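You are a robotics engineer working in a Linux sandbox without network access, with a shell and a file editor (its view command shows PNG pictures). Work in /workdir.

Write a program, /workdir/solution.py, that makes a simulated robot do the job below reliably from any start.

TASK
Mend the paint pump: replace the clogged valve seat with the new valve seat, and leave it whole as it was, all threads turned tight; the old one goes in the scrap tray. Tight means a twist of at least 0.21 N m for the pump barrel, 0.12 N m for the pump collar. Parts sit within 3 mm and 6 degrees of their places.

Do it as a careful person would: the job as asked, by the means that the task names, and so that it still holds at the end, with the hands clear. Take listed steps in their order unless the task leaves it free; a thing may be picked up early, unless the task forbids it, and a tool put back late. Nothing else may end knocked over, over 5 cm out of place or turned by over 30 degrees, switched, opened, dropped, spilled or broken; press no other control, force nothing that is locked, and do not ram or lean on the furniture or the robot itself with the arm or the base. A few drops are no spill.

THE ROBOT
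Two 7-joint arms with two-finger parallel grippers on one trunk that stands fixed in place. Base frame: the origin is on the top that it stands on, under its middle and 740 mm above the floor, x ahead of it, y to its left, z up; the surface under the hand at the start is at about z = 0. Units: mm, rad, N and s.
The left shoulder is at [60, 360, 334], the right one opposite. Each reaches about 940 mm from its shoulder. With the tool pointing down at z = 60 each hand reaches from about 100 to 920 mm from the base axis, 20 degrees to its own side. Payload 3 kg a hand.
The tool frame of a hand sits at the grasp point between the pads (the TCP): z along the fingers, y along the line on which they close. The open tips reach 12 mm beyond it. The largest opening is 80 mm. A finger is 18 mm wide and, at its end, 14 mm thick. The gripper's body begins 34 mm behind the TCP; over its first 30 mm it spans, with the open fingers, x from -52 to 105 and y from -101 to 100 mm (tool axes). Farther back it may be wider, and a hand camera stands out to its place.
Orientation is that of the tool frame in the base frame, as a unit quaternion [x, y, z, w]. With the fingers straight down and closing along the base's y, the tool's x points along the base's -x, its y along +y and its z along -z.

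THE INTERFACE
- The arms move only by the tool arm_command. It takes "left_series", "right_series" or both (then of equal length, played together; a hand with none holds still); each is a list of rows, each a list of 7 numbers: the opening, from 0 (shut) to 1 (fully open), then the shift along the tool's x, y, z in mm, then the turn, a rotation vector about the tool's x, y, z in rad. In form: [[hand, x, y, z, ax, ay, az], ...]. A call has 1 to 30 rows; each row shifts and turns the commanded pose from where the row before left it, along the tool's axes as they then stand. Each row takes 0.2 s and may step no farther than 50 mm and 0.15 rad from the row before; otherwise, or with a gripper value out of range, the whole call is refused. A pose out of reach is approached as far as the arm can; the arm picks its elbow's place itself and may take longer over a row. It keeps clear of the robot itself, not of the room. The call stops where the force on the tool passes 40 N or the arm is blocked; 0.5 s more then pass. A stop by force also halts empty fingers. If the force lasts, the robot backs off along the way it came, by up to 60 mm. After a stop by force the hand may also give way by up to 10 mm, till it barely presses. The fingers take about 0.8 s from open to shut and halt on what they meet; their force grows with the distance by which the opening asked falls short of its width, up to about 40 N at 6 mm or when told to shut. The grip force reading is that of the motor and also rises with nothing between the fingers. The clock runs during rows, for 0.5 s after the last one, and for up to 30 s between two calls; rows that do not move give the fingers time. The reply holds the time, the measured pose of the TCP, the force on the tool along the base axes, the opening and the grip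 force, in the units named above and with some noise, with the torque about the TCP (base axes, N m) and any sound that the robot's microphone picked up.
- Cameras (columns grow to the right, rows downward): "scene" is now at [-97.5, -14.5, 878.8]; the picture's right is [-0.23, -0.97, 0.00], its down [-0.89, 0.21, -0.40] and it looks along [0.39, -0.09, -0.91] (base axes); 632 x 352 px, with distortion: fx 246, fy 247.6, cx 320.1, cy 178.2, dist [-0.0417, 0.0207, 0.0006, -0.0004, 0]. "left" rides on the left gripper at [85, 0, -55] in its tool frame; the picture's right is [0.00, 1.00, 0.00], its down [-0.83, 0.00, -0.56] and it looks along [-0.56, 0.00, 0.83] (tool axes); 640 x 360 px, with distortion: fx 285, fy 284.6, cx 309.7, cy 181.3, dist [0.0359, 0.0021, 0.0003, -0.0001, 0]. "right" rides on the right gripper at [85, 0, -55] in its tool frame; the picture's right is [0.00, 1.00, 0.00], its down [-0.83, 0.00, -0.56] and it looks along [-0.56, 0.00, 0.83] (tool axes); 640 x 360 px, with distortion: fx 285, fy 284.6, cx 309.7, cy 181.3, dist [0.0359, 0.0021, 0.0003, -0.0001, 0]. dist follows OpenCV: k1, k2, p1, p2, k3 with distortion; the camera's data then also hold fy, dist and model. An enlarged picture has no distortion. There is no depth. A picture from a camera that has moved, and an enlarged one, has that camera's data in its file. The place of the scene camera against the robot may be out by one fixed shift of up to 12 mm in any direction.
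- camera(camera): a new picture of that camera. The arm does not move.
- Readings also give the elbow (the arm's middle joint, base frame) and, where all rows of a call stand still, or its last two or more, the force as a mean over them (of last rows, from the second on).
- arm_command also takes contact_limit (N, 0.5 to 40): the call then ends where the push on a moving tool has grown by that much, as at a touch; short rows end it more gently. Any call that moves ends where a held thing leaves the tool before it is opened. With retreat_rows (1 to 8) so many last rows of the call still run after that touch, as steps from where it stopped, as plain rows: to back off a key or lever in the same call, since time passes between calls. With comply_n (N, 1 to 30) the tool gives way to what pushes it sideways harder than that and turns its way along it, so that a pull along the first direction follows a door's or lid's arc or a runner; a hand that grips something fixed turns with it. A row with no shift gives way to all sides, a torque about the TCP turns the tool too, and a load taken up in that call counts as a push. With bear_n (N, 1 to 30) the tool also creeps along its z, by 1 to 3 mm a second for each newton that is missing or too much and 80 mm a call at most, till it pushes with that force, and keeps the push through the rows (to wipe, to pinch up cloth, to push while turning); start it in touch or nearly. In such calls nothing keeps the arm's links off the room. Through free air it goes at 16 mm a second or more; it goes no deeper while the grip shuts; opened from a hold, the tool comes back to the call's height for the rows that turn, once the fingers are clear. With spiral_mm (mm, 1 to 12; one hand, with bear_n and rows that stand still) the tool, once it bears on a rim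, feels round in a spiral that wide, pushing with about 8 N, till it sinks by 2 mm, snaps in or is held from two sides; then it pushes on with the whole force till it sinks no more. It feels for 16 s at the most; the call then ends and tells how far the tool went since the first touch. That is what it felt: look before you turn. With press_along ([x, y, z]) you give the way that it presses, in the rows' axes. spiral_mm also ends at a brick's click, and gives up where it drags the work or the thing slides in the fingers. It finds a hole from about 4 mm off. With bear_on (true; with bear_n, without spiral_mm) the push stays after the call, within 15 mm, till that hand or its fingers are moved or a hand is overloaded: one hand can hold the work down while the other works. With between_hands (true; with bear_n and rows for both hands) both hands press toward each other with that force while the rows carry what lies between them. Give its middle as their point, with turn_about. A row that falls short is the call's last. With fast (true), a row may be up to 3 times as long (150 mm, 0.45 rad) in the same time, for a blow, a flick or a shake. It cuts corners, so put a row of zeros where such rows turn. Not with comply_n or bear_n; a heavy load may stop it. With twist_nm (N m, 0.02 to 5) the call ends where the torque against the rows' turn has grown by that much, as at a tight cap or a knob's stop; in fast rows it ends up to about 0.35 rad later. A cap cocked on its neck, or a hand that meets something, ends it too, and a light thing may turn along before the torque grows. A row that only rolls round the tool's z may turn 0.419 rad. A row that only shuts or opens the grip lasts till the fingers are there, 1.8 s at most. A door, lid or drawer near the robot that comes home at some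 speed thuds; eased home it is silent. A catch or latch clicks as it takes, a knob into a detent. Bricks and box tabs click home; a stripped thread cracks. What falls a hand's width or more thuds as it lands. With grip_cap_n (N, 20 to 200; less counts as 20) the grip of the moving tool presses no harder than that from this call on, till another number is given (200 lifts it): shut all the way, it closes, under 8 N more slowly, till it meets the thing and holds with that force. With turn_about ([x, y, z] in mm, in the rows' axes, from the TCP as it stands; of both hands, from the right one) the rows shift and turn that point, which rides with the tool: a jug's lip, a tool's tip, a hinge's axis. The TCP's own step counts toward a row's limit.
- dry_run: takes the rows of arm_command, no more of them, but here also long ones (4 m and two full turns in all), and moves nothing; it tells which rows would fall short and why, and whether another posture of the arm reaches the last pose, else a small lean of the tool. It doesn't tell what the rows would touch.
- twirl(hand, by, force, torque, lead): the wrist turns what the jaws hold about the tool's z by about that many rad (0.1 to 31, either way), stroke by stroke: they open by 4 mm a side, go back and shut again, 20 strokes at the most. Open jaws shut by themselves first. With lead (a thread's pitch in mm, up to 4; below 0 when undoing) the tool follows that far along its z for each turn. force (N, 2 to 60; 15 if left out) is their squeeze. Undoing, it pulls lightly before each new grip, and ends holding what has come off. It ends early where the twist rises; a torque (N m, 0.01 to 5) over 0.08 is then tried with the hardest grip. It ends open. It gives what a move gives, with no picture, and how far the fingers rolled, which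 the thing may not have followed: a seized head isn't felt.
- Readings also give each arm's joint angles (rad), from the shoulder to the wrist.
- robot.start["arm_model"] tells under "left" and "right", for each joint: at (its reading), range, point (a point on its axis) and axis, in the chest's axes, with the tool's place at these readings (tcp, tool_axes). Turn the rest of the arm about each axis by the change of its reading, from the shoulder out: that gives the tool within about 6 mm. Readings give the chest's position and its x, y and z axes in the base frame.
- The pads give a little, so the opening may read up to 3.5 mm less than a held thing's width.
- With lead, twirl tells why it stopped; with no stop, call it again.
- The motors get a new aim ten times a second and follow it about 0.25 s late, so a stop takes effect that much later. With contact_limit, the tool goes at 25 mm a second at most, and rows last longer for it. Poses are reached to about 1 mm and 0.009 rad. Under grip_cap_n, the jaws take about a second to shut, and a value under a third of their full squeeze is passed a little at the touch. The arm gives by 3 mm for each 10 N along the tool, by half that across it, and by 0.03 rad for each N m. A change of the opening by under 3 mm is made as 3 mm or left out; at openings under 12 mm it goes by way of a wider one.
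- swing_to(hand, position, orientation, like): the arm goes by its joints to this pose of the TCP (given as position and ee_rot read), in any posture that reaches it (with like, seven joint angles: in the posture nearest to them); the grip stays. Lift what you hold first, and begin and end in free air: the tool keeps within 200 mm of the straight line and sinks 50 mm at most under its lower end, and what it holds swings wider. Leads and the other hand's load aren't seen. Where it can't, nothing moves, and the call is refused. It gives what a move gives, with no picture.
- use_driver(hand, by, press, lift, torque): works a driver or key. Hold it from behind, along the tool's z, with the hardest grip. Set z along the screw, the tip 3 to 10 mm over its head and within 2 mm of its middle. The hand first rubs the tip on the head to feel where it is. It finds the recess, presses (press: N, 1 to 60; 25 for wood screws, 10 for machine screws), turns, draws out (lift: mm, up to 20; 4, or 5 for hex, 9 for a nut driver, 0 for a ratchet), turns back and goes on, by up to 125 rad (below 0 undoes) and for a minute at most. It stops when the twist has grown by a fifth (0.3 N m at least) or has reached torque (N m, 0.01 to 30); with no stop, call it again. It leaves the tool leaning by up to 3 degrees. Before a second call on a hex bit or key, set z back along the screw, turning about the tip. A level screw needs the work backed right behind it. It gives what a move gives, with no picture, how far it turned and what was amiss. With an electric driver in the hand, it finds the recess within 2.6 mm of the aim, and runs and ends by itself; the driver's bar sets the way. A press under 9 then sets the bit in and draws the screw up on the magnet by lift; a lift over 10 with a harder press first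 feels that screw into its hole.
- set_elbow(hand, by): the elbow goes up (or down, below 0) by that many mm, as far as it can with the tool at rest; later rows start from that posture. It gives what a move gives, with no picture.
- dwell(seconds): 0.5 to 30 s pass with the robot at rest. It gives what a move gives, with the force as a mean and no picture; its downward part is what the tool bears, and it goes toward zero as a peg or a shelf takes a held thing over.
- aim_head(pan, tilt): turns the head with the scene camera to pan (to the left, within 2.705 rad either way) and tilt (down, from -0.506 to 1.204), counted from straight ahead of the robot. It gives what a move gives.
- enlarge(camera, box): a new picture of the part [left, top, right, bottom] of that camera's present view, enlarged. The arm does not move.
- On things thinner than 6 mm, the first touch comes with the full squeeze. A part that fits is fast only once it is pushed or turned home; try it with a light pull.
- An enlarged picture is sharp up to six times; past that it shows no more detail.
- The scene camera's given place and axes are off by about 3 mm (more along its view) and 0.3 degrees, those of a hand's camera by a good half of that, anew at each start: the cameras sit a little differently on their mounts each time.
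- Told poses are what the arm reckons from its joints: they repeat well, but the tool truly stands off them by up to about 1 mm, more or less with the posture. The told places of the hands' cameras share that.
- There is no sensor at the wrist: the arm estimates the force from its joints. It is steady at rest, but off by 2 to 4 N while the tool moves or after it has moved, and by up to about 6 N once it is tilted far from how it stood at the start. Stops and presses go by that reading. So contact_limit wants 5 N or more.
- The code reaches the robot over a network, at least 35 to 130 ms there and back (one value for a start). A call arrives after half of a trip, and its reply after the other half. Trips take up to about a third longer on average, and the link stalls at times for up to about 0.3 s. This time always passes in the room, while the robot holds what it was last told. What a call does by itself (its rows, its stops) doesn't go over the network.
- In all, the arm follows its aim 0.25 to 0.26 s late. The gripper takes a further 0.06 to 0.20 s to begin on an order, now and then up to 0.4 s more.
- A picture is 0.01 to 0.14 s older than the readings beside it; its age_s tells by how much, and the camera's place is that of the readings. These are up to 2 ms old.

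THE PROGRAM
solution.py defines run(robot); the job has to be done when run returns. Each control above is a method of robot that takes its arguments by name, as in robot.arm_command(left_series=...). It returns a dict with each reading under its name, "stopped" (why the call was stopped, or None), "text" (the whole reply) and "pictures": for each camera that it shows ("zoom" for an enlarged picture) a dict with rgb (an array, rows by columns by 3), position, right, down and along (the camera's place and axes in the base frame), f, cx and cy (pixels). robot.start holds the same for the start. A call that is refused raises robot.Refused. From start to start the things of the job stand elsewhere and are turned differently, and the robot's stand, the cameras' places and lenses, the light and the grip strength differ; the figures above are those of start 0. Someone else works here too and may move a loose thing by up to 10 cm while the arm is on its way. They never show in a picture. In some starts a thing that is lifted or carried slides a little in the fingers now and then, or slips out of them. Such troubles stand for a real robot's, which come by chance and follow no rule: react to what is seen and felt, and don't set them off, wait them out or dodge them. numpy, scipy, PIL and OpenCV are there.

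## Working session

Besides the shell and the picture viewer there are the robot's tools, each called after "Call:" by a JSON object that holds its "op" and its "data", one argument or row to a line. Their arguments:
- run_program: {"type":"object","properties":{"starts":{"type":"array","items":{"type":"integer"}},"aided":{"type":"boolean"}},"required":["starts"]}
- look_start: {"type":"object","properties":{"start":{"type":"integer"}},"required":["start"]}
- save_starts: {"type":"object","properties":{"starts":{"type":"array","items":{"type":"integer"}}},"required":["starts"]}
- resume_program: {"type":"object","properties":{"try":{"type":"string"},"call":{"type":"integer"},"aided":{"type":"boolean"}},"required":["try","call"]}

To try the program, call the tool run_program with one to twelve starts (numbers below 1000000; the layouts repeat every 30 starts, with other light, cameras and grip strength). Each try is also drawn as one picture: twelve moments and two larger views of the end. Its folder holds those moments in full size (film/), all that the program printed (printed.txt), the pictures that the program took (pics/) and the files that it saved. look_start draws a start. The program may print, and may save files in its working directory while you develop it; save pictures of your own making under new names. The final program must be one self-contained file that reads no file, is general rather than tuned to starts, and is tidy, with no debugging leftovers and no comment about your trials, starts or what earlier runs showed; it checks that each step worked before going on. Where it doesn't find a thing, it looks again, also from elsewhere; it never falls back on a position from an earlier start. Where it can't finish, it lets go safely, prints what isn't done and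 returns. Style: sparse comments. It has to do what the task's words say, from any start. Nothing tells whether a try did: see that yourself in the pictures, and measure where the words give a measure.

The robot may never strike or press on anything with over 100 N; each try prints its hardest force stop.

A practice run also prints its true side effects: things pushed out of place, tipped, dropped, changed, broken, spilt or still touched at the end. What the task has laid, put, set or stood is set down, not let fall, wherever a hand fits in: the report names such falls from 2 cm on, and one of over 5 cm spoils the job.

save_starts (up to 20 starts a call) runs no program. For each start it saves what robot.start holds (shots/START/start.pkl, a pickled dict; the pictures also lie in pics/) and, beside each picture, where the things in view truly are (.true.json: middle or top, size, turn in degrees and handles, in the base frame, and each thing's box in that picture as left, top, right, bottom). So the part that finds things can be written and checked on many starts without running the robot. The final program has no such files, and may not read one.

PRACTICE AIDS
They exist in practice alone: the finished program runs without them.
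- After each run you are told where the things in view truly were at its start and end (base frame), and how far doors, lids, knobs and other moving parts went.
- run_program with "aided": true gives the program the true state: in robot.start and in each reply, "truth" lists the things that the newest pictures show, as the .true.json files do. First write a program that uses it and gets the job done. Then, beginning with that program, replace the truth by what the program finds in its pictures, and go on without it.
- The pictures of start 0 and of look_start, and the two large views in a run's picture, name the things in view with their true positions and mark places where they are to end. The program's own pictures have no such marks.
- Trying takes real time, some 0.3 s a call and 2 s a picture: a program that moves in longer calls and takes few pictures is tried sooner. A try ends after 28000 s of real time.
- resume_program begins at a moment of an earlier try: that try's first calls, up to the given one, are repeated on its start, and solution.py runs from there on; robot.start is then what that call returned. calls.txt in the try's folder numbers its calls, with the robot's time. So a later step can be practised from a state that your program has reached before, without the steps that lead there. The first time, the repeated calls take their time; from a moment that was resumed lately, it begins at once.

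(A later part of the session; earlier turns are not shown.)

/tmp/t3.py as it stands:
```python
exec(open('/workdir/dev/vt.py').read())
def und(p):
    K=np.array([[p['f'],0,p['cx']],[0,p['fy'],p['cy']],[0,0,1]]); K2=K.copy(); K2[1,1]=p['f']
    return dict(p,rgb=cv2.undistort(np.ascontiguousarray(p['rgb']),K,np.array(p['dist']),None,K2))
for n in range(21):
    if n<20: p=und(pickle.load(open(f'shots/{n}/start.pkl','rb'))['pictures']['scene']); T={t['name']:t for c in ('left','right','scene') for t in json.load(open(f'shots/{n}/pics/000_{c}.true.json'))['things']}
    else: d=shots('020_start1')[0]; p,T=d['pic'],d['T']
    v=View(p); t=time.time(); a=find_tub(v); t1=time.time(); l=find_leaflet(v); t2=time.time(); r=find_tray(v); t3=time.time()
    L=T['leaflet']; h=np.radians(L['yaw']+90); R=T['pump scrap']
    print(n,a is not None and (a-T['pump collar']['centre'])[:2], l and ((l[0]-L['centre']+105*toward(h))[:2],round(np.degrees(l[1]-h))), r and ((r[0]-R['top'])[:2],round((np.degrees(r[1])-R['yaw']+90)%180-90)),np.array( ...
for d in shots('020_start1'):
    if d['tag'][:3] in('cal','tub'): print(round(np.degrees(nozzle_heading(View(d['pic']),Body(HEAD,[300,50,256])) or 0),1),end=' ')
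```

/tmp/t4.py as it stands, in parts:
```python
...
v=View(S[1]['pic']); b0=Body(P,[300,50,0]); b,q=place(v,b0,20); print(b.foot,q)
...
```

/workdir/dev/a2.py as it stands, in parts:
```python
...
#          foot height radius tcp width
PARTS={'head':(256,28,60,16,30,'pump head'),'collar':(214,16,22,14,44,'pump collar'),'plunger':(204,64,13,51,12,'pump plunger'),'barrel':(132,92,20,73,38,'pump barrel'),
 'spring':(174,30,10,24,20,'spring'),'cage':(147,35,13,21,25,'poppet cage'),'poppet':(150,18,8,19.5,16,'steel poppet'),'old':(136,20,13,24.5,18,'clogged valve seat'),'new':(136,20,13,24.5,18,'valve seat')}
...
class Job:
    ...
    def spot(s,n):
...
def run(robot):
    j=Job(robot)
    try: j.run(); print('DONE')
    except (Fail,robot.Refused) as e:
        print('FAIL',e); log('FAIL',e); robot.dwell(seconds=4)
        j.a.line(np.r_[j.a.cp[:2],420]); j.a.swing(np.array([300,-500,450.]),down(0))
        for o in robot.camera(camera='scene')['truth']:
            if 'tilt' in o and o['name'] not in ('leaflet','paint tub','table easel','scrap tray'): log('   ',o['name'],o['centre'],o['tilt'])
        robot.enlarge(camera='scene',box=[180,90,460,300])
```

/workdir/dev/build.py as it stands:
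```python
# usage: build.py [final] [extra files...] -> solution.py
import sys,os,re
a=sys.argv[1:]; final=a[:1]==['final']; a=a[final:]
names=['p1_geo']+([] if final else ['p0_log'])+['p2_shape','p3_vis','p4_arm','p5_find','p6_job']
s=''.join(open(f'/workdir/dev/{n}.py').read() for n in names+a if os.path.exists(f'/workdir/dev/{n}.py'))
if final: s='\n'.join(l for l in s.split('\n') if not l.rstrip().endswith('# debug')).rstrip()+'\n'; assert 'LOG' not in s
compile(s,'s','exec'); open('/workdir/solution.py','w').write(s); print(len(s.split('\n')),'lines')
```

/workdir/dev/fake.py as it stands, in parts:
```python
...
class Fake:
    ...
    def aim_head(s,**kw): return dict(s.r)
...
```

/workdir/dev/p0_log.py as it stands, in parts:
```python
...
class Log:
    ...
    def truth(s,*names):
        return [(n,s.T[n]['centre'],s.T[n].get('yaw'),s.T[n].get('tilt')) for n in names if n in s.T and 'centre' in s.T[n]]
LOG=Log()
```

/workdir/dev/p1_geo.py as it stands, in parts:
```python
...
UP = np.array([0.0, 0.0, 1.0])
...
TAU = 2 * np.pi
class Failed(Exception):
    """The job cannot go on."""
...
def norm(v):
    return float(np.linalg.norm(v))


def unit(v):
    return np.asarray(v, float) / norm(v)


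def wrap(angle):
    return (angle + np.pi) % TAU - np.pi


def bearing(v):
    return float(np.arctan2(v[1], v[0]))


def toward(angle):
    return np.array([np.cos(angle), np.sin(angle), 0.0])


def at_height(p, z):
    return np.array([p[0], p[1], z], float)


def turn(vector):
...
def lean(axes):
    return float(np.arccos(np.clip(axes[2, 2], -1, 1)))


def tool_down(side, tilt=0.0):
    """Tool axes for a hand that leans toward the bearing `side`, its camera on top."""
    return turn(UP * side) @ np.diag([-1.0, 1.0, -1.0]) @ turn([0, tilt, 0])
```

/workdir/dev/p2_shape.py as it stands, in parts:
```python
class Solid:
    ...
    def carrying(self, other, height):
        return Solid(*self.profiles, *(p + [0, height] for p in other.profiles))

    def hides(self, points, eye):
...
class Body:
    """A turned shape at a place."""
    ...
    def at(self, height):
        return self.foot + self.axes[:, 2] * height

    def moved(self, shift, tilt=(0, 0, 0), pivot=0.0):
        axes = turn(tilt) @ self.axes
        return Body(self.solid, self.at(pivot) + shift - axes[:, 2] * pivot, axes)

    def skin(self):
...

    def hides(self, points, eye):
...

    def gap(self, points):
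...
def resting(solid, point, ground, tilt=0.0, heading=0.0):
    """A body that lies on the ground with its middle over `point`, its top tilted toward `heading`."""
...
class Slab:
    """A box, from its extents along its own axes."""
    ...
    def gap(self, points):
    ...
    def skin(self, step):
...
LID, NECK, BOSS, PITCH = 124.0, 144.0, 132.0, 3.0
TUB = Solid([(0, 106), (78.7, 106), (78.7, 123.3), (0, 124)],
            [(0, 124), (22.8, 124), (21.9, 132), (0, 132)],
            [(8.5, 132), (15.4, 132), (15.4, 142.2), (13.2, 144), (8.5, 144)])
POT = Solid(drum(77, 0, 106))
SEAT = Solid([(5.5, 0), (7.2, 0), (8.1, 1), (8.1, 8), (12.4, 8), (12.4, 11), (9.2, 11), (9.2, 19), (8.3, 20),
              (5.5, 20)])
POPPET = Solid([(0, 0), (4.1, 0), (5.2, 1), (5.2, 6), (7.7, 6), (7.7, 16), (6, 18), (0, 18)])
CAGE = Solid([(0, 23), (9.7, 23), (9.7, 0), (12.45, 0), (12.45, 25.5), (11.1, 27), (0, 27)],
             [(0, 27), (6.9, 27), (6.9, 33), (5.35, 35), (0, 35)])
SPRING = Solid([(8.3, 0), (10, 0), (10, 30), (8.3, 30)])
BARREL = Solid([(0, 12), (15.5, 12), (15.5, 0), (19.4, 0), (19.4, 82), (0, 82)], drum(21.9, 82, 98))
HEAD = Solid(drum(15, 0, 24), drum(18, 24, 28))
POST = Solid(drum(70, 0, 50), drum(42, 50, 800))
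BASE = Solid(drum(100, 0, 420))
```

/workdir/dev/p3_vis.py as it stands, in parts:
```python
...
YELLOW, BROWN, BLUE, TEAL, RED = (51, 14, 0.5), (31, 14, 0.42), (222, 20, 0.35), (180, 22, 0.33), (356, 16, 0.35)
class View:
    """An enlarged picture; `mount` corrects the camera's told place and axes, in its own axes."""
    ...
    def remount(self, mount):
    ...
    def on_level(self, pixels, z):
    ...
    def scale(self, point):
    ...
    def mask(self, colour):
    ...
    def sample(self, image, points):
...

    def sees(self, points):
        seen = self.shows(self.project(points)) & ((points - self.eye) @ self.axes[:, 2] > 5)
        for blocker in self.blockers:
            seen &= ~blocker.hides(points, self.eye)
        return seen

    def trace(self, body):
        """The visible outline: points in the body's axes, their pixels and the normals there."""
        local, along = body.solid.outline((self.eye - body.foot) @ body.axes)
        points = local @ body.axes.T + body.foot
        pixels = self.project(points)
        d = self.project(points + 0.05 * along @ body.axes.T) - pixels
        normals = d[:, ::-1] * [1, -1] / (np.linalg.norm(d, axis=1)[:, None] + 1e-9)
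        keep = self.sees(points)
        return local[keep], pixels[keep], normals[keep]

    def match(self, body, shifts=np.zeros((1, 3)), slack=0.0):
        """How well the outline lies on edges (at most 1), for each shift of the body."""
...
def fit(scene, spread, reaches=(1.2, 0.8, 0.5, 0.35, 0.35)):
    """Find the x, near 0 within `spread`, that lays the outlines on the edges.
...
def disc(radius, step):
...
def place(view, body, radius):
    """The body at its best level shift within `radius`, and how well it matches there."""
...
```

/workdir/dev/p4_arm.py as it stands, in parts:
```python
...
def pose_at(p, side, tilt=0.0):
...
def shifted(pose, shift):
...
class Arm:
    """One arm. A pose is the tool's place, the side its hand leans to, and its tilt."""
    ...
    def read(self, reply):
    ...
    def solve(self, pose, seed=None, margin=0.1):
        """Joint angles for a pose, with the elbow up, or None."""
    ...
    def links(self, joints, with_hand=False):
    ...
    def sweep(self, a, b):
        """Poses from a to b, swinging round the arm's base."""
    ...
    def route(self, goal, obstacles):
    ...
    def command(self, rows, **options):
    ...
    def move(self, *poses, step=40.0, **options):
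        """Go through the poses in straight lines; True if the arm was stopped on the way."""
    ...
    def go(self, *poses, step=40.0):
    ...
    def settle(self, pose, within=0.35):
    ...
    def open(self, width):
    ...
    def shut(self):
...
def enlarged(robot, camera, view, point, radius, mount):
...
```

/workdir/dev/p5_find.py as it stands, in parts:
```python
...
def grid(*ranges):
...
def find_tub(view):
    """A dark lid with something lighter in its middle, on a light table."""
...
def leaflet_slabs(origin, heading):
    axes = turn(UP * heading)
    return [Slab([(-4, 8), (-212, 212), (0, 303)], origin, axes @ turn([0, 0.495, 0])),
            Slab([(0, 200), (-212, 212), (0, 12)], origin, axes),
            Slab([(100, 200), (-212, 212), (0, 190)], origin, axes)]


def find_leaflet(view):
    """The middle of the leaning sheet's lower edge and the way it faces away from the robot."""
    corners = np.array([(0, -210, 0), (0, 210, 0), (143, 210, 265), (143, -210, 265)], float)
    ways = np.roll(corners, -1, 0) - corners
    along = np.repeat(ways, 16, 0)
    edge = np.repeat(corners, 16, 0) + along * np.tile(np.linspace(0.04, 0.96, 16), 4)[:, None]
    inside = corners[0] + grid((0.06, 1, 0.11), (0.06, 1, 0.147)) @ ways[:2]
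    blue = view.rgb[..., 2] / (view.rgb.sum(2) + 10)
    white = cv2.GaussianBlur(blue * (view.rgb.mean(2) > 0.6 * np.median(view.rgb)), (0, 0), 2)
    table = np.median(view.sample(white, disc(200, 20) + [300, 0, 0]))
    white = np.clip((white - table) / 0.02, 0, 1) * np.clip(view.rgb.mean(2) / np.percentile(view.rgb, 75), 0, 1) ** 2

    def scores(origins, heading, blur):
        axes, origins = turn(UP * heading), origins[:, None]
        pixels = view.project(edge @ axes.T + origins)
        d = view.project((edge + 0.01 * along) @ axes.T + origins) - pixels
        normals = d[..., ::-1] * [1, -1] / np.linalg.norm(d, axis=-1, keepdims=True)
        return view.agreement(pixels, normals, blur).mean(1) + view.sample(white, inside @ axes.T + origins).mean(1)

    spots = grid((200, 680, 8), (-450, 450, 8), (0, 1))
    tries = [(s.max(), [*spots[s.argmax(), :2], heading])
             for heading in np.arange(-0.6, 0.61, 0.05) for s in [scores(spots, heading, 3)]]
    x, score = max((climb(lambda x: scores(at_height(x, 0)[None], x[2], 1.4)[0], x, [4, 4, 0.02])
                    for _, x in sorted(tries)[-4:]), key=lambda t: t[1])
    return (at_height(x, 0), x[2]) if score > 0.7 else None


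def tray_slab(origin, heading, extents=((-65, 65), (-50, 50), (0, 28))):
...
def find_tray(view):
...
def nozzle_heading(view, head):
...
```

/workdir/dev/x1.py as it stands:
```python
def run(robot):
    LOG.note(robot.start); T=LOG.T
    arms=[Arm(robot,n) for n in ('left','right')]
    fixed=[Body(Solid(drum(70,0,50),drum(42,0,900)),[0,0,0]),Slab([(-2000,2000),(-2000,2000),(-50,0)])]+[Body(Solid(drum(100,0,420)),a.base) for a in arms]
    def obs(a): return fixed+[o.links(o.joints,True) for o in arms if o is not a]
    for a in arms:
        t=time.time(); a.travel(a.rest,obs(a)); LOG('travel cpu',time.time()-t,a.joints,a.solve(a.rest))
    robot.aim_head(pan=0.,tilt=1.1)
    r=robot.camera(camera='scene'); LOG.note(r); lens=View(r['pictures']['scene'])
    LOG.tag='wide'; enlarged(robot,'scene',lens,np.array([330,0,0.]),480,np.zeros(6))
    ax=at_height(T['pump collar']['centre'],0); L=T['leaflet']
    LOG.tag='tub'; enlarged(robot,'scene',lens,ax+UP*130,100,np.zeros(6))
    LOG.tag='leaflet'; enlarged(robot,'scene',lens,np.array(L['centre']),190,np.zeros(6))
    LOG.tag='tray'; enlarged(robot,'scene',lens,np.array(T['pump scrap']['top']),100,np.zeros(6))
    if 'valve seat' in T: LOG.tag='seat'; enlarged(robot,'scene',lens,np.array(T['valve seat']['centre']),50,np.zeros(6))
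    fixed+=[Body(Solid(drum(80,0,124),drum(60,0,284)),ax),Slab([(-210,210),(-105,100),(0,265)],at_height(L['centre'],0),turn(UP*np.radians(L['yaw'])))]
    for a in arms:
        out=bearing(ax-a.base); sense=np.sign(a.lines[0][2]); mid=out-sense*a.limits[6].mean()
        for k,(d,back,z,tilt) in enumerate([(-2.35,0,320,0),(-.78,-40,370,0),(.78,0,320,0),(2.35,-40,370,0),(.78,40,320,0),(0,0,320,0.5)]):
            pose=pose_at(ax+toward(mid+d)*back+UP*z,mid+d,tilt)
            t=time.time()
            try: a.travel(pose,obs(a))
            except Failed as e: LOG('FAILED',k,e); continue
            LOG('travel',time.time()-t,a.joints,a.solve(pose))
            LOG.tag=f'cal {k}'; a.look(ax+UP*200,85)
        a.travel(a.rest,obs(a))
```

View /tmp/m1.png

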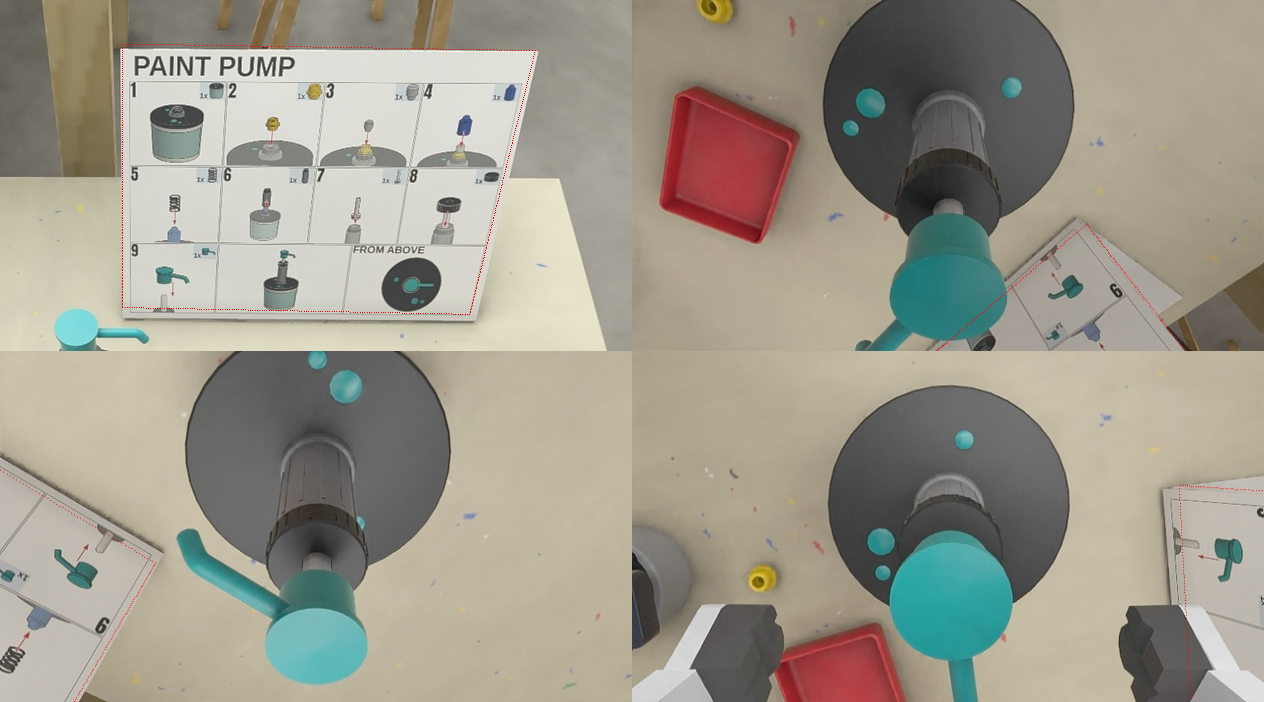

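```bash
cd /workdir && sed -i 's/(143, 210, 265), (143, -210, 265)/(155, 210, 264), (155, -210, 264)/; s/turn(\[0, 0.495, 0\])/turn([0, 0.53, 0])/; s/(0, 303)\]/(0, 308)]/' dev/p5_find.py && sed -i 's/+105\*toward/+96.5*toward/; s/range(21)/range(20)/' /tmp/t3.py && python3 /tmp/t3.py | cut -c1-100 | head -20 | awk '{printf "%s | ", $0} NR%2==0{print ""}' | sed 's/array//g'; python3 /tmp/t4.py | sed -n 7p
cat > dev/p6_job.py <<'E'
SIDEWAYS = np.radians(65)
UNDER_COLLAR = 65.5
SIDES = np.arange(24) * TAU / 24


class Part:
    """A part of the pump. Heights are from its foot; `level` is where that foot is in the pump."""

    def __init__(self, name, solid, level, waist, tips, width, tilts, colour=None):
        self.name, self.solid, self.level, self.waist, self.tips = name, solid, level, waist, tips
        self.width, self.tilts, self.colour = width, np.radians(tilts), colour
        self.body, self.fitted = None, True


def side_grip(foot, side, back=0.0):
    """The pose that takes the barrel just under its collar, or stands `back` from there."""
    p = foot + UP * UNDER_COLLAR - 3 * tool_down(side, SIDEWAYS)[:, 2] + back * toward(side)
    return pose_at(p, side, SIDEWAYS)


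def top_grip(body, part, side, tilt, tips):
    """The pose that has the part's waist between the pads and the finger tips at height `tips`."""
    waist = body.at(part.waist)
    sine, height = abs(np.sin(tilt)), waist[2] - tips
    across = np.clip(11.5 * abs(tilt) - height * sine, 0, 5)
    depth = np.clip(12 - (height - (9 - across) * sine) / np.cos(tilt), 0, 10)
    return pose_at(waist - tool_down(side, tilt) @ [-np.sign(tilt) * across, 0, depth], side, tilt)


def in_hand(body, p, axes):
    return Body(body.solid, (body.foot - p) @ axes, axes.T @ body.axes)


def in_room(held, p, axes):
    return Body(held.solid, p + axes @ held.foot, axes @ held.axes)


def upright_tilt(held):
    """The tool's tilt at which a held body stands upright."""
    return float(np.arctan2(held.axes[0, 2], -held.axes[2, 2]))


def carry_pose(held, foot, side, lean_by=0.0):
    tilt = upright_tilt(held) + lean_by
    return pose_at(foot - tool_down(side, tilt) @ held.foot, side, tilt)


class Job:
    def __init__(self, robot):
        self.robot = robot
        self.arms = [Arm(robot, name) for name in ('left', 'right')]
        self.scene, self.scene_mount = None, np.zeros(6)
        self.tub, self.tray, self.leaflet, self.nozzle = None, None, [], None
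        self.old = Part('old seat', SEAT, 136, 15.5, 12.5, 18, (0, 58, 90, 112, 180), BROWN)
        self.new = Part('new seat', SEAT, 136, 15.5, 12.5, 18, (0, 58, 90, 112, 180), YELLOW)
        self.poppet = Part('poppet', POPPET, 150, 12, 7.5, 15, (0, 90, 180))
        self.cage = Part('cage', CAGE, 147, 17, 13.5, 25, (0, 90, 180), BLUE)
        self.spring = Part('spring', SPRING, 174, 18, 12, 20, (0, 90))
        self.barrel = Part('barrel', BARREL, BOSS, UNDER_COLLAR, 0, 38, (0, 90))
        self.head = Part('head', HEAD, 256, 14, 5, 30, (0,), TEAL)
        self.parts = [self.old, self.new, self.poppet, self.cage, self.spring, self.barrel, self.head]
        self.new.fitted = False
        self.held = None

    # ---- the workplace

    def set_tub(self, foot):
        shift = foot - self.tub.foot if self.tub else None
        self.tub = Body(TUB, foot)
        for part in self.parts:
            if part.fitted and part.body is None:
                part.body = Body(part.solid, foot + UP * part.level)
            elif part.body and part.body.foot[2] > LID - 5 and norm((part.body.foot - foot + shift)[:2]) < 80:
                part.body = part.body.moved(shift)

    def things(self, *but):
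        things = [Body(POST, [0, 0, 0]), *(Body(BASE, arm.base) for arm in self.arms), *self.leaflet]
        things += [part.body for part in self.parts if part.body and part not in but]
        if self.tub:
            things += [self.tub, Body(POT, self.tub.foot)]
        if self.tray:
            things += [tray_slab(*self.tray, (x, y, (0, 28))) for x, y in (
                ((-65, 65), (47, 50)), ((-65, 65), (-50, -47)), ((62, 65), (-50, 50)), ((-65, -62), (-50, 50)))]
        if self.head.body and self.head not in but and self.nozzle is not None:
            things.append(Slab([(0, 60), (-5, 5), (6, 24)], self.head.body.foot, turn(UP * self.nozzle)))
        return things

    def obstacles(self, arm, *but):
        bounds = [Slab([(-900, 2000), (-2000, 2000), (-100, 0)]), Slab([(790, 2000), (-2000, 2000), (0, 2000)])]
        return self.things(*but) + bounds + [a.links(a.joints, True) for a in self.arms if a is not arm]

    def withdraw(self, *arms):
        for arm in arms:
            if norm(arm.p - arm.rest[:3]) > 20:
                arm.travel(arm.rest, self.obstacles(arm))

    def travel(self, arm, pose):
        self.withdraw(*(a for a in self.arms if a is not arm))
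        arm.travel(pose, self.obstacles(arm))

    def look(self, arm, point, radius):
        """A picture by an arm's camera, or by the scene camera if there is no arm."""
        if arm:
            view = arm.look(point, radius)
        else:
            view = enlarged(self.robot, 'scene', self.scene, point, radius, self.scene_mount)
        view.blockers += self.things()
        return view

    def overview(self):
        return self.look(None, np.array([330.0, 0, 0]), 480)

    def survey(self):
        self.withdraw(*self.arms)
        for pan, tilt in ((0, 1.1), (0.5, 1.0), (-0.5, 1.0), (0, 0.8)):
            self.robot.aim_head(pan=pan, tilt=tilt)
            self.scene = View(self.robot.camera(camera='scene')['pictures']['scene'])
            LOG.tag = 'wide'  # debug
            foot = find_tub(self.overview())
            if foot is not None:
                break
        else:
            raise Failed('the tub is not in sight')
        whole = TUB.carrying(BARREL, BOSS).carrying(HEAD, self.head.level)
        close = self.look(None, foot + UP * 150, 110)
        seen, _ = place(close, Body(whole, foot), 20)
        self.set_tub(seen.foot)
        for arm in self.arms:
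            self.calibrate(arm, whole)
        self.withdraw(*self.arms)
        shift = np.r_[(self.tub.foot - seen.foot) @ close.told_axes, 0, 0, 0]
        self.scene_mount = shift + fit(lambda x: [(close.remount(shift + x), Body(whole, self.tub.foot))],
                                       [4, 4, 8, 0.003, 0.003, 0.003], (3, 2, 1.5, 1, 1))
        self.nozzle = self.first_nozzle = nozzle_heading(close.remount(self.scene_mount), self.head.body)
        LOG('scene mount', self.scene_mount, 'nozzle', self.nozzle)  # debug
        self.find_furniture()

    def calibrate(self, arm, whole):
        """Fit the camera's seat on its mount to pictures of the pump from all round."""
        middle = bearing(self.tub.foot - arm.base) - np.sign(arm.lines[0][2]) * arm.limits[6].mean()
        views = []
        for k, turned in enumerate((-2.3, -0.8, 0.8, 2.3)):
            side = middle + turned
            back, height, tilt = ((0, 325, 0), (-40, 370, 0), (0, 325, 0.5), (0, 325, 0))[k]
            pose = pose_at(self.tub.foot + back * toward(side) + UP * height, side, tilt)
            if arm.route(pose, self.obstacles(arm)):
                self.travel(arm, pose)
                LOG.tag = 'cal'  # debug
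                views.append(arm.look(self.tub.at(200), 85))
        if len(views) < 2:
            raise Failed(f'the {arm.name} hand cannot look at the pump')
        pump = Body(whole, np.mean([place(view, Body(whole, self.tub.foot), 25)[0].foot for view in views], 0))
        x = fit(lambda x: [(view.remount(x[:6]), pump.moved([*x[6:], 0])) for view in views],
                [2, 2, 3, 0.004, 0.004, 0.004, 3, 3], (4, 3, 2, 1.2, 0.8, 0.5, 0.5))
        arm.mount, pump = x[:6], pump.moved([*x[6:], 0])
        LOG('cal', arm.name, x[:3], 1000 * x[3:6], pump.foot, [round(v.remount(arm.mount).match(pump)[0], 2) for v in views])  # debug
        if np.median([view.remount(arm.mount).match(pump) for view in views]) < 0.45:
            raise Failed('the pump does not look as it should')
        self.set_tub(pump.foot)

    def find_furniture(self):
        LOG.tag = 'wide'  # debug
        view = self.overview()
        leaflet = find_leaflet(view)
        self.leaflet = leaflet_slabs(*leaflet) if leaflet else []
        self.tray = None
        self.tray = find_tray(self.overview())
        LOG('leaflet', leaflet, 'tray', self.tray)  # debug
        if self.tray is None:
            raise Failed('the scrap tray is not in sight')

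    def sight_tub(self, view, radius=5):
        tub, score = place(view, self.tub, radius)
        LOG('   tub', tub.foot[:2], round(score, 2), LOG.truth('paint tub'))  # debug
        if score < 0.4:
            raise Failed('the tub is not where it was')
        self.set_tub(tub.foot)

    # ---- finding parts

    def ground(self, point):
        if norm((point - self.tub.foot)[:2]) < 79 and point[2] > 60:
            return LID
        return 4.0 if tray_slab(*self.tray).gap(at_height(point, 10)[None])[0] < 0 else 0.0

    def likeness(self, view, part, body):
        score = view.match(body)[0]
        if part.colour:
            inner = body.moved([0, 0, 0]).skin()
            inner = inner + 0.25 * (body.at(part.solid.height / 2) - inner)
            score *= np.clip(view.sample(view.mask(part.colour), inner).mean() / 0.6, 0, 1)
        return score

    def identify(self, view, part, point, radius):
        """The part's best resting pose near a point, and its score."""
        ground, tries = self.ground(point), []
        shifts = disc(radius, max(1.0, radius / 10))
        for tilt in part.tilts:
            for heading in SIDES if np.sin(tilt) > 0.1 else [0.0]:
                scores = view.match(resting(part.solid, point, ground, tilt, heading), shifts, 1.0)
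                tries.append((scores.max(), tilt, heading, point + shifts[scores.argmax()]))
        tries.sort(key=lambda t: -t[0])
        found = []
        for k, (_, tilt, heading, middle) in enumerate(tries):
            if k < 4 or np.sin(tilt) < 0.1:
                def body(x):
                    return resting(part.solid, middle + [*x[:2], 0], ground, tilt, heading + x[2])
                best = body(fit(lambda x: [(view, body(x))], [1.5, 1.5, 0.15], (1.5, 1.0, 0.7, 0.45, 0.35)))
                found.append((best, self.likeness(view, part, best)))
        LOG('   identify', part.name, [(round(np.degrees(lean(b.axes))), round(s, 2)) for b, s in found])  # debug
        return max(found, key=lambda t: t[1])

    def lookouts(self, near):
        self.withdraw(*self.arms)
        yield None, self.overview()
        for angle in np.arange(6) * TAU / 6:
            point = at_height(near + 130 * toward(angle), 0)
            poses = [(arm, pose_at(point + UP * 330, side, 0.45)) for arm in self.arms for side in SIDES[::3]]
            poses.sort(key=lambda t: norm(point - t[0].base) + 100 * abs(wrap(t[1][3] - angle)))
            for arm, pose in poses:
                if arm.room([pose], arm.hull(80), self.obstacles(arm)) > 20:
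                    self.travel(arm, pose)
                    yield arm, self.look(arm, point, 400)
                    break

    def search(self, part, near):
        part.body, part.fitted = None, False
        for arm, view in self.lookouts(near):
            _, _, stats, centres = cv2.connectedComponentsWithStats(view.mask(part.colour).astype(np.uint8))
            spots = []
            for area, pixel in zip(stats[1:, 4], centres[1:]):
                point = view.on_level(pixel, LID + 10)
                if norm((point - self.tub.foot)[:2]) > 79:
                    point = view.on_level(pixel, 10)
                if 60 < area / view.scale(point) ** 2 < 1500 and 0 < point[0] < 760 and abs(point[1]) < 600:
                    spots.append(point)
            for point in sorted(spots, key=lambda p: norm((p - near)[:2]))[:8]:
                if view.sees(point[None] + UP * 8)[0]:
                    LOG.tag = 'search ' + part.name  # debug
                    body, score = self.identify(self.look(arm, point, 40), part, point, 10)
                    if score > 0.4:
                        part.body = body
                        LOG('found', part.name, body.foot, LOG.truth('valve seat'))  # debug
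                        return
        raise Failed(f'the {part.name} is not to be found')

    # ---- small parts

    def riders(self, part):
        spring = self.spring.body
        on_cage = part is self.cage and spring and part.body and norm(spring.foot - part.body.at(27)) < 5
        return [self.spring] if on_cage else []

    def grasps(self, part):
        """Ways to take a part from above, best first."""
        body, options = part.body, []
        tips = body.foot[2] + part.tips
        for arm in self.arms:
            obstacles, hull = self.obstacles(arm, part, *self.riders(part)), arm.hull(part.width + 16)
            busy = norm(arm.p - arm.rest[:3]) > 20
            for tilt in (0,) if self.riders(part) else (0, 0.2, -0.2, 0.4, -0.4, 0.6):
                for side in SIDES:
                    pose = top_grip(body, part, side, tilt, tips)
                    hover = shifted(pose, UP * (part.solid.height + 30 * len(self.riders(part)) + 14))
                    low = arm.hull(part.width + 16)[:, 2] < -14
                    room = min(arm.room([hover, pose], hull[low], obstacles) - 3,
                               arm.room([pose], hull[~low], obstacles) + 3 if part.fitted else 99)
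                    if room > 1:
                        camera = hover[:3] + tool_down(side, tilt) @ arm.lens.eye
                        hidden = np.mean([any(t.hides(body.skin(), camera).mean() > 0.3 for t in obstacles[:-3])])
                        turning = abs(wrap(side - arm.pose[3])) if busy else 2
                        options.append((min(room, 12) - 15 * abs(tilt) - turning - 5 * hidden, arm, pose, hover))
                if options and max(o[0] for o in options) > 12 - 15 * abs(tilt) - 3:
                    break
        return [o[1:] for o in sorted(options, key=lambda o: -o[0])]

    def take(self, part):
        for attempt in range(6):
            options = self.grasps(part)
            if not options:
                raise Failed(f'the {part.name} cannot be reached')
            arm, pose, hover = options[0]
            self.withdraw(*(a for a in self.arms if a is not arm))
            arm.open(part.width + 16)
            self.travel(arm, hover)
            expected = part.body
            LOG.tag = 'take ' + part.name  # debug
            view = self.look(arm, expected.at(8), 42)
            if part.fitted:
                self.sight_tub(view)
            body, score = place(view, part.body, 3 if part.fitted else 12)
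            LOG('take', part.name, body.foot, round(score, 2), round(self.likeness(view, part, body), 2))  # debug
            if self.likeness(view, part, body) < 0.3:
                self.search(part, expected.foot)
                continue
            riders = self.riders(part)
            for p in (part, *riders):
                p.body = p.body.moved(body.foot - part.body.foot if p is part else body.foot - expected.foot)
            if norm(body.foot - expected.foot) > 4:
                continue
            pose = shifted(pose, body.foot - expected.foot)
            arm.go(shifted(pose, UP * (hover[2] - pose[2] - 2)), shifted(pose, UP * 8), step=15)
            arm.go(pose, step=4)
            arm.settle(pose)
            if abs(arm.shut() - part.width) < 4:
                self.lift(arm, part, riders, hover[2] - pose[2])
                return arm
            arm.open(part.width + 16)
            arm.go(hover)
        raise Failed(f'the {part.name} cannot be gripped')

    def lift(self, arm, part, riders, height):
        held = in_hand(part.body, arm.p, arm.axes)
        self.held = held.moved([0, -held.at(part.waist)[1], 0])
        self.carried = [part, *riders]
        arm.load = np.vstack([in_hand(p.body, arm.p, arm.axes).skin() for p in self.carried])
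        arm.held_width = arm.width
        for p in self.carried:
            p.body, p.fitted = None, False
        if part is not self.barrel: LOG.tag = 'gripped ' + part.name; self.sight_held(arm, part, self.look(arm, in_room(self.held, arm.p, arm.axes).at(10), 30))  # debug
        arm.go(shifted(arm.pose, UP * 12), step=4)
        arm.go(shifted(arm.pose, UP * (height - 12)), step=12)

    def sight_held(self, arm, part, view):
        """Find how the part sits in the fingers now."""
        known = in_room(self.held, arm.p, arm.axes)
        across, ahead = arm.axes[:, 1], np.cross(arm.axes[:, 1], UP)
        shifts = grid((-4, 4.1, 0.7), (-26, 3, 0.7)) @ [ahead, UP]
        tries = []
        for tilt in np.arange(-0.3, 0.31, 0.1):
            body = known.moved([0, 0, 0], across * tilt, part.waist)
            scores = view.match(body, shifts, 0.6) - 0.004 * np.linalg.norm(shifts, axis=1) - 0.2 * abs(tilt)
            tries.append((scores.max(), body.moved(shifts[scores.argmax()])))
        found = []
        for first in (known, max(tries, key=lambda t: t[0])[1]):
            def body(x):
                return first.moved(x[:3] @ [ahead, UP, across], across * x[3], part.waist)
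            best = body(fit(lambda x: [(view, body(x))], [1, 1, 0.2, 0.04], (1.0, 0.7, 0.5, 0.35, 0.3)))
            found.append((view.match(best)[0], best))
        score, best = found[found[1][0] > found[0][0] + 0.03]
        LOG('   held', part.name, (best.foot - known.foot) @ np.c_[ahead, across, UP], 'tilt', round(np.degrees(upright_tilt(in_hand(best, arm.p, arm.axes)) - arm.pose[4]), 1), [round(f[0], 2) for f in found])  # debug
        self.held = in_hand(best, arm.p, arm.axes)
        return score

    def lower(self, arm, pose):
        """Go down to a touch; how far above the pose that came."""
        arm.move(shifted(pose, -UP * 4), step=1.5, contact_limit=6)
        return arm.p[2] - pose[2]

    def release(self, arm, part, spare=14):
        body = in_room(self.held, arm.p, arm.axes)
        part.body = Body(part.solid, body.foot)
        for rider in self.carried[1:]:
            rider.body = Body(rider.solid, part.body.at(rider.level - part.level))
        self.held = None
        arm.open(part.width + spare)

    def put_poses(self, arm, part, spots):
        options, held = [], self.held
        hull, obstacles = arm.hull(part.width + 14), self.obstacles(arm)
        low = hull[:, 2] > -14
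        for bonus, foot in spots:
            for side in SIDES:
                pose = carry_pose(held, foot, side)
                room = arm.room([shifted(pose, UP * 40), pose], hull[~low], obstacles) - 3
                if room > 1:
                    fingertips = hull[low] @ tool_down(*pose[3:]).T + pose[:3]
                    if min(o.gap(fingertips).min() for o in obstacles) > -0.5:
                        camera = pose[:3] + UP * 30 + tool_down(*pose[3:]) @ arm.lens.eye
                        ring = Body(SPRING, at_height(foot, self.ground(foot) + 1)).skin() + 15 * unit(at_height(camera - foot, 0))
                        hidden = any(p.body.hides(ring, camera).any() for p in self.parts if p.body and not p.fitted)
                        options.append((min(room, 12) + bonus - abs(wrap(side - arm.pose[3])) - 4 * hidden, foot, side))
        if not options:
            raise Failed(f'there is no room to set the {part.name} down')
        return max(options, key=lambda o: o[0])[1:]

    def set_down(self, arm, part, spots):
        foot, side = self.put_poses(arm, part, spots)
        self.travel(arm, carry_pose(self.held, foot + UP * 35, side))
        LOG.tag = 'carried ' + part.name  # debug
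        self.sight_held(arm, part, self.look(arm, in_room(self.held, arm.p, arm.axes).at(5), 38))
        pose = carry_pose(self.held, foot, side)
        arm.go(shifted(pose, UP * 5), step=8)
        short = self.lower(arm, pose)
        LOG('set down', part.name, round(short, 1))  # debug
        self.held = in_hand(in_room(self.held, arm.p, arm.axes).moved([0, 0, -short]), arm.p, arm.axes)
        self.release(arm, part)
        arm.go(shifted(arm.pose, UP * (part.solid.height + 30 * (len(self.carried) - 1) + 14)), step=15)

    def lid_spots(self):
        others = [p.body.foot for p in self.parts if p.body and not p.fitted]
        spots = [self.tub.at(LID) + 53 * toward(angle) for angle in SIDES[::3]]
        return [(0.03 * min([100, *(norm(s - o) for o in others)]), s) for s in spots
                if all(norm(s - o) > 45 for o in others)]

    def insert(self, arm, part):
        entry = max([NECK] + [p.level + p.solid.height for p in self.parts if p.fitted])
        _, side = self.put_poses(arm, part, [(0, self.tub.at(part.level))])
        self.travel(arm, carry_pose(self.held, self.tub.at(entry + 30), side))
        for attempt in range(5):
            LOG.tag = 'over ' + part.name  # debug
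            self.sight_held(arm, part, self.look(arm, in_room(self.held, arm.p, arm.axes).at(5), 38))
            pose = carry_pose(self.held, self.tub.at(entry + 5), side)
            arm.go(pose, step=8)
            arm.settle(pose, 0.6)
            view = self.look(arm, self.tub.at((entry + 150) / 2), 40)
            self.sight_held(arm, part, view)
            view.blockers.append(in_room(self.held, arm.p, arm.axes))
            self.sight_tub(view)
            arm.settle(carry_pose(self.held, self.tub.at(entry + 2), side))
            short = self.lower(arm, carry_pose(self.held, self.tub.at(part.level), side))
            LOG('insert', part.name, round(short, 1))  # debug
            if short < 1.8:
                break
            arm.go(carry_pose(self.held, self.tub.at(entry + 20), side), step=6)
        else:
            raise Failed(f'the {part.name} does not go into its place')
        self.release(arm, part)
        for p in self.carried:
            p.body, p.fitted = Body(p.solid, self.tub.at(p.level)), True
        arm.go(shifted(arm.pose, UP * (part.solid.height + 30 * (len(self.carried) - 1) + 14)), step=10)
        LOG.tag = 'after ' + part.name; v = self.look(arm, part.body.at(5), 42); self.sight_tub(v); b, s = place(v, part.body, 3); LOG('   after', b.foot - part.body.foot, s)  # debug

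    # ---- the barrel

    def plan_strokes(self):
        """The arm, and the widest arc round the pump that its hand can sweep."""
        options, foot, step = [], self.tub.at(BOSS), np.radians(10)
        for arm in self.arms:
            hull, obstacles = arm.hull(58), self.obstacles(arm, *(p for p in self.parts if p.fitted))
            for last in np.arange(36) * step:
                ways = [side_grip(foot + UP * up, last, back) for up, back in ((90, 0), (90, 75), (0, 75), (0, 0))]
                if abs(wrap(last - self.nozzle)) < np.radians(72) or arm.room(ways, hull, obstacles, 0.2) < 14:
                    continue
                joints, count = arm.solve(ways[-1]), 0
                while count < 15:
                    pose = side_grip(foot, last - step * (count + 1))
                    joints = arm.solve(pose, joints, 0.25)
                    if joints is None or arm.gap(pose, joints, hull, obstacles) < 14:
                        break
                    count += 1
                options.append((count - 0.004 * norm(ways[-1][:3] + 200 * toward(last) - arm.base), arm, last - step * count, last))
        LOG('strokes', sorted([(round(o[0], 1), o[1].name[0], round(np.degrees(o[2])), round(np.degrees(o[3]))) for o in options])[::-1][:30:3])  # debug
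        self.wrench, self.first, self.last = max(options, key=lambda o: o[0], default=[0] * 4)[1:]
        if self.last - self.first < 0.5:
            raise Failed('there is no room to turn the barrel')

    def sight_barrel(self, arm):
        """How far the barrel stands above its seat."""
        LOG.tag = 'barrel'  # debug
        view = self.look(arm, self.tub.at(185), 75)
        self.sight_tub(view, 12)
        home = Body(BARREL, self.tub.at(BOSS))
        rises = np.arange(-1, 16, 0.5)
        home = home.moved(UP * rises[view.match(home, rises[:, None] * UP, 0.5).argmax()])

        def body(x):
            return home.moved(x[:3], [*x[3:], 0])
        self.barrel.body = body(fit(lambda x: [(view, body(x))], [0.2, 0.2, 2, 0.01, 0.01]))
        LOG('   barrel', self.barrel.body.foot - self.tub.at(BOSS), np.degrees(self.barrel.body.axes[:2, 2]), round(view.match(self.barrel.body)[0], 2), LOG.truth('pump barrel', 'pump head'))  # debug
        return self.barrel.body.foot[2] - BOSS

    def orbit(self, start, end, rise, climb_by=0.0, **options):
        steps = np.linspace(0, 1, int(np.ceil(abs(end - start) / 0.135)) + 1)[1:]
        return self.wrench.move(*(side_grip(self.tub.at(BOSS + rise + k * climb_by), start + k * (end - start))
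                                  for k in steps), **options)

    def grip_barrel(self, pose):
        arm = self.wrench
        arm.settle(pose, 0.6)
        if abs(arm.shut() - self.barrel.width) > 3:
            raise Failed('the barrel is not between the fingers')

    def approach_barrel(self):
        arm = self.wrench
        self.travel(arm, side_grip(self.tub.at(BOSS), self.last, 75))
        arm.open(58)
        return self.sight_barrel(arm)

    def unscrew(self):
        arm, span = self.wrench, self.last - self.first
        lead = PITCH * span / TAU
        rise = self.approach_barrel()
        for _ in range(6):
            rise = np.clip(rise - 0.5, 0, 10)
            arm.go(side_grip(self.tub.at(BOSS + rise), self.last), step=15)
            for stroke in range(int(np.ceil(max(9 - rise, 1) / lead))):
                if stroke:
                    arm.open(58)
                self.orbit(self.last, self.first, rise)
                self.grip_barrel(side_grip(self.tub.at(BOSS + rise), self.first))
                self.orbit(self.first, self.last, rise - 0.5, lead)
            if rise > 7 and self.comes_free(arm):
                return
            arm.open(58)
            arm.go(side_grip(self.tub.at(BOSS), self.last, 75), step=15)
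            rise = self.sight_barrel(arm)
        raise Failed('the barrel does not come off')

    def comes_free(self, arm):
        pose, force = arm.pose, arm.force[2]
        arm.move(shifted(pose, UP * 3.5), step=1.2)
        free = arm.p[2] - pose[2] > 2.2 and arm.force[2] - force > -6.5
        LOG('pull', arm.p[2] - pose[2], arm.force[2] - force, free)  # debug
        if not free:
            arm.command([np.r_[-3.5 * UP @ arm.axes, 0, 0, 0]])
        return free

    def parking(self, arm):
        """A bare patch of table where the barrel can stand, and the side to hold it from."""
        obstacles, hull = self.obstacles(arm, *(p for p in self.parts if p.fitted)), arm.hull(58)
        spots = grid((140, 640, 30), (-420, 481, 30), (0, 1)).astype(float)
        spots = spots[np.min([t.gap(spots + UP * 15) for t in self.things()], 0) > 85]
        wanted = np.array([self.new.body.foot, self.tray[0]])
        crowding = np.maximum(260 - np.linalg.norm(spots[:, None] - wanted, axis=2).min(1), 0)
        colour = np.median(self.bare.sample(self.bare.rgb, disc(200, 15) + self.tub.foot), 0)
        for foot in spots[np.argsort(np.linalg.norm(spots - self.tub.foot, axis=1) + 2 * crowding)]:
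            patch = foot + disc(50, 10)
            tone = np.log((self.bare.sample(self.bare.rgb, patch) + 5) / (colour + 5))
            if np.mean((np.ptp(tone, axis=1) < 0.12) & (np.abs(tone[:, 1]) < 0.3) & self.bare.sees(patch + UP)) < 0.9:
                continue
            for side in self.last + np.radians([0, 20, -20, 40, -40, 60, -60, 90, -90]):
                ways = [side_grip(foot + UP * up, side, back) for up, back in ((150, 0), (0, 0), (0, 75), (150, 75))]
                if arm.room(ways, hull, obstacles, 0.25) > 22:
                    return foot, side
        raise Failed('there is no room to set the barrel down')

    def sight_head(self, arm):
        """Where the head is in the hand that holds the barrel."""
        LOG.tag = 'cap'  # debug
        head = Body(HEAD, in_room(self.held, arm.p, arm.axes).at(98))
        view = arm.look(head.at(28), 40)
        shifts = grid((-12, 12.1, 0.8), (-16, 12, 0.8)) @ [toward(arm.pose[3]), UP]
        head = head.moved(shifts[view.match(head, shifts, 0.8).argmax()])
        head = head.moved(fit(lambda x: [(view, head.moved(x))], [2, 2, 2]))
        LOG('   cap', (head.foot - in_room(self.held, arm.p, arm.axes).at(98)) @ turn(UP * arm.pose[3]), round(view.match(head)[0], 2), LOG.truth('pump barrel', 'pump head'))  # debug
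        return in_hand(head, arm.p, arm.axes)

    def take_off_barrel(self):
        self.plan_strokes()
        arm = self.wrench
        self.bare = self.overview()
        self.spot = foot, side = self.parking(arm)
        LOG('parking', foot, np.degrees(side))  # debug
        self.unscrew()
        self.barrel.body = Body(BARREL, self.tub.foot + UP * (arm.p[2] - UNDER_COLLAR - 1.5))
        self.head.body = Body(HEAD, self.barrel.body.at(98))
        self.lift(arm, self.barrel, [self.head], 220 - self.barrel.body.foot[2])
        self.sight_head(arm)
        self.travel(arm, side_grip(foot + UP * 40, side))
        self.sight_head(arm)
        arm.go(side_grip(foot + UP * 16, side), step=8)
        arm.move(side_grip(foot - UP * 8, side), step=1.5, contact_limit=6)
        self.sight_head(arm)
        self.held = None
        arm.open(58)
        self.barrel.body, self.head.body = Body(BARREL, foot), Body(HEAD, foot + UP * 98)
        self.nozzle += side - self.last
        arm.go(shifted(arm.pose, 75 * toward(side)), step=15)
        self.sight_parked(arm)

    def sight_parked(self, arm):
        LOG.tag = 'parked'  # debug
        view = arm.look(self.barrel.body.at(70), 75)
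        body, score = place(view, Body(BARREL.carrying(HEAD, 98), self.barrel.body.foot), 12)
        LOG('   parked', body.foot, round(score, 2), LOG.truth('pump barrel', 'pump head'))  # debug
        self.barrel.body, self.head.body = Body(BARREL, body.foot), Body(HEAD, body.at(98))
        self.nozzle = nozzle_heading(view, self.head.body) or self.nozzle

    def put_on_barrel(self):
        arm, side = self.wrench, self.spot[1]
        self.travel(arm, side_grip(self.tub.at(BOSS), self.last, 75))
        LOG.tag = 'stack'  # debug
        self.sight_tub(self.look(arm, self.tub.at(150), 60), 12)
        arm.open(58)
        self.travel(arm, side_grip(self.barrel.body.foot, side, 75))
        self.sight_parked(arm)
        pose = side_grip(self.barrel.body.foot, side)
        arm.go(pose, step=15)
        self.grip_barrel(pose)
        self.held = in_hand(self.barrel.body, arm.p, arm.axes)
        self.sight_head(arm)
        self.lift(arm, self.barrel, [self.head], 40)
        self.travel(arm, carry_pose(self.held, self.tub.at(228), self.last))
        self.sight_head(arm)
        pose = carry_pose(self.held, self.tub.at(208), self.last)
        arm.go(pose, step=8)
        arm.settle(pose)
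        for height in (177, 148):
            pose = carry_pose(self.held, self.tub.at(height), self.last)
            if arm.move(pose, step=4, contact_limit=7):
                raise Failed('the barrel caught on the parts inside')
            arm.settle(pose)
        rise = self.lower(arm, carry_pose(self.held, self.tub.at(BOSS + 8), self.last)) + 8
        LOG('barrel set on', rise)  # debug
        self.held = None
        for p in (self.barrel, self.head):
            p.body, p.fitted = Body(p.solid, self.tub.at(p.level + (rise if p is self.barrel else 0))), True
        return rise

    def screw(self, rise):
        arm, span = self.wrench, self.last - self.first
        lead = PITCH * span / TAU
        for stroke in range(int(4.5 * TAU / span)):
            self.orbit(self.last, self.first, rise - 1.8, -lead)
            LOG.tag = 'stroke'; v = self.look(None, self.tub.at(150), 100); LOG('stroke', stroke, LOG.truth('pump barrel', 'paint tub', 'pump head'))  # debug
            arm.open(58)
            rise = max(rise - 2 * lead, 0)
            self.orbit(self.first, self.last, rise)
            if stroke % 2:
                arm.go(side_grip(self.tub.at(BOSS), self.last, 75), step=15)
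                measured = self.sight_barrel(arm)
                if measured < 0.3:
                    return
                arm.go(side_grip(self.tub.at(BOSS + rise), self.last), step=15)
            self.grip_barrel(side_grip(self.tub.at(BOSS + rise), self.last))

    def run(self):
        self.survey()
        self.search(self.new, self.tub.foot)
        self.take_off_barrel()
        for part in (self.cage, self.poppet):
            self.set_down(self.take(part), part, self.lid_spots())
        self.set_down(self.take(self.old), self.old, [(0, at_height(self.tray[0], 4))])
        for part in (self.new, self.poppet, self.cage):
            self.insert(self.take(part), part)
        self.screw(self.put_on_barrel())
        self.withdraw(*self.arms)


def run(robot):
    job = Job(robot)
    try:
        job.run()
    except (Failed, Dropped, robot.Refused) as trouble:
        print('Not done:', repr(trouble))
E
python3 - <<'E'
s=open('/workdir/dev/p3_vis.py').read()
s=s.replace("def sees(self, points):","def sees(self, points, but=None):").replace("""            seen &= ~blocker.hides(points, self.eye)
""","""            if getattr(blocker, 'solid', self) is not but:
                seen &= ~blocker.hides(points, self.eye)
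""").replace("keep = self.sees(points)","keep = self.sees(points, body.solid)")
open('/workdir/dev/p3_vis.py','w').write(s)
E
python3 dev/build.py
```

```text
0 [-5. -5.] (([-7.06, -3.63]), 0) (([-9.75, -2.75]), 0) [0.23 1.92 0.09] | 1 [-10.   0.] (([-1.,  6.]), -1) (([-1.75,  4.75]), 0) [0.16 1.94 0.09] | 
2 [ -5. -15.] (([  1.26, -10.73]), 1) (([ -2.25, -11.25]), -1) [0.18 1.93 0.08] | 3 [ -5. -10.] (([-9.13,  1.95]), -2) (([-6.5, -3.5]), -2) [0.18 1.83 0.08] | 
4 [ 5. 10.] (([12.99,  7.18]), 1) (([7.75, 6.75]), -1) [0.13 1.8  0.08] | 5 [0. 5.] (([-0.72,  4.24]), 1) (([1.5 , 3.25]), 0) [0.13 1.84 0.08] | 
6 [0. 5.] (([9.31, 4.4 ]), 0) (([1., 5.]), 0) [0.16 1.92 0.08] | 7 [-10.   0.] (([-9.51,  2.68]), 0) (([-8.5 , -0.25]), 0) [0.15 1.87 0.09] | 
8 [  0. -10.] (([ 1.31, -5.4 ]), -1) (([-5.25, -9.75]), 0) [0.17 1.98 0.09] | 9 [0. 5.] (([5.97, 3.59]), 0) (([-0.25,  6.5 ]), 3) [0.18 2.13 0.09] | 
10 [-10.  -5.] (([-9.24,  3.27]), 0) (([-10.25,   2.  ]), 0) [0.19 2.16 0.08] | 11 [-5.  0.] (([4.13, 6.41]), -1) (([4.  , 2.75]), -1) [0.18 1.94 0.08] | 
12 [-5.  0.] (([0.5, 2. ]), 1) (([1. , 1.5]), 0) [0.18 1.88 0.08] | 13 [10.  5.] (([10.23, 16.91]), -3) (([12.  ,  6.75]), 0) [0.17 1.95 0.09] | 
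14 [ 10. -10.] (([17.26, -9.4 ]), 0) (([ 6.25, -9.75]), 1) [0.15 1.91 0.09] | 15 [-10.  -5.] (([-0.94,  7.07]), 0) (([1.  , 5.25]), 0) [0.17 2.05 0.09] | 
16 [-5.  0.] (([ 3.26, -1.23]), 0) (([-1., -2.]), 0) [0.2  1.99 0.08] | 17 [ 0. 10.] (([7.03, 2.74]), 1) (([5.5, 3.5]), 1) [0.18 2.08 0.09] | 
18 [5. 0.] (([ 3.53, -2.76]), 0) (([ 3.  , -4.25]), 0) [0.17 1.96 0.09] | 19 [-5. 10.] (([ 7.13, 13.91]), -1) (([5.5, 9.5]), 0) [0.17 2.09 0.09] | 
(array([ 498.5, -190.5,    0. ]), np.float64(-0.022499999999999402)) (array([ 178.25, -144.75,    0.  ]), np.float64(1.7249999999999999)) (array([ 178.25, -144.75,    0.  ]), np.float64(1.7374999999999998))
1341 lines
```

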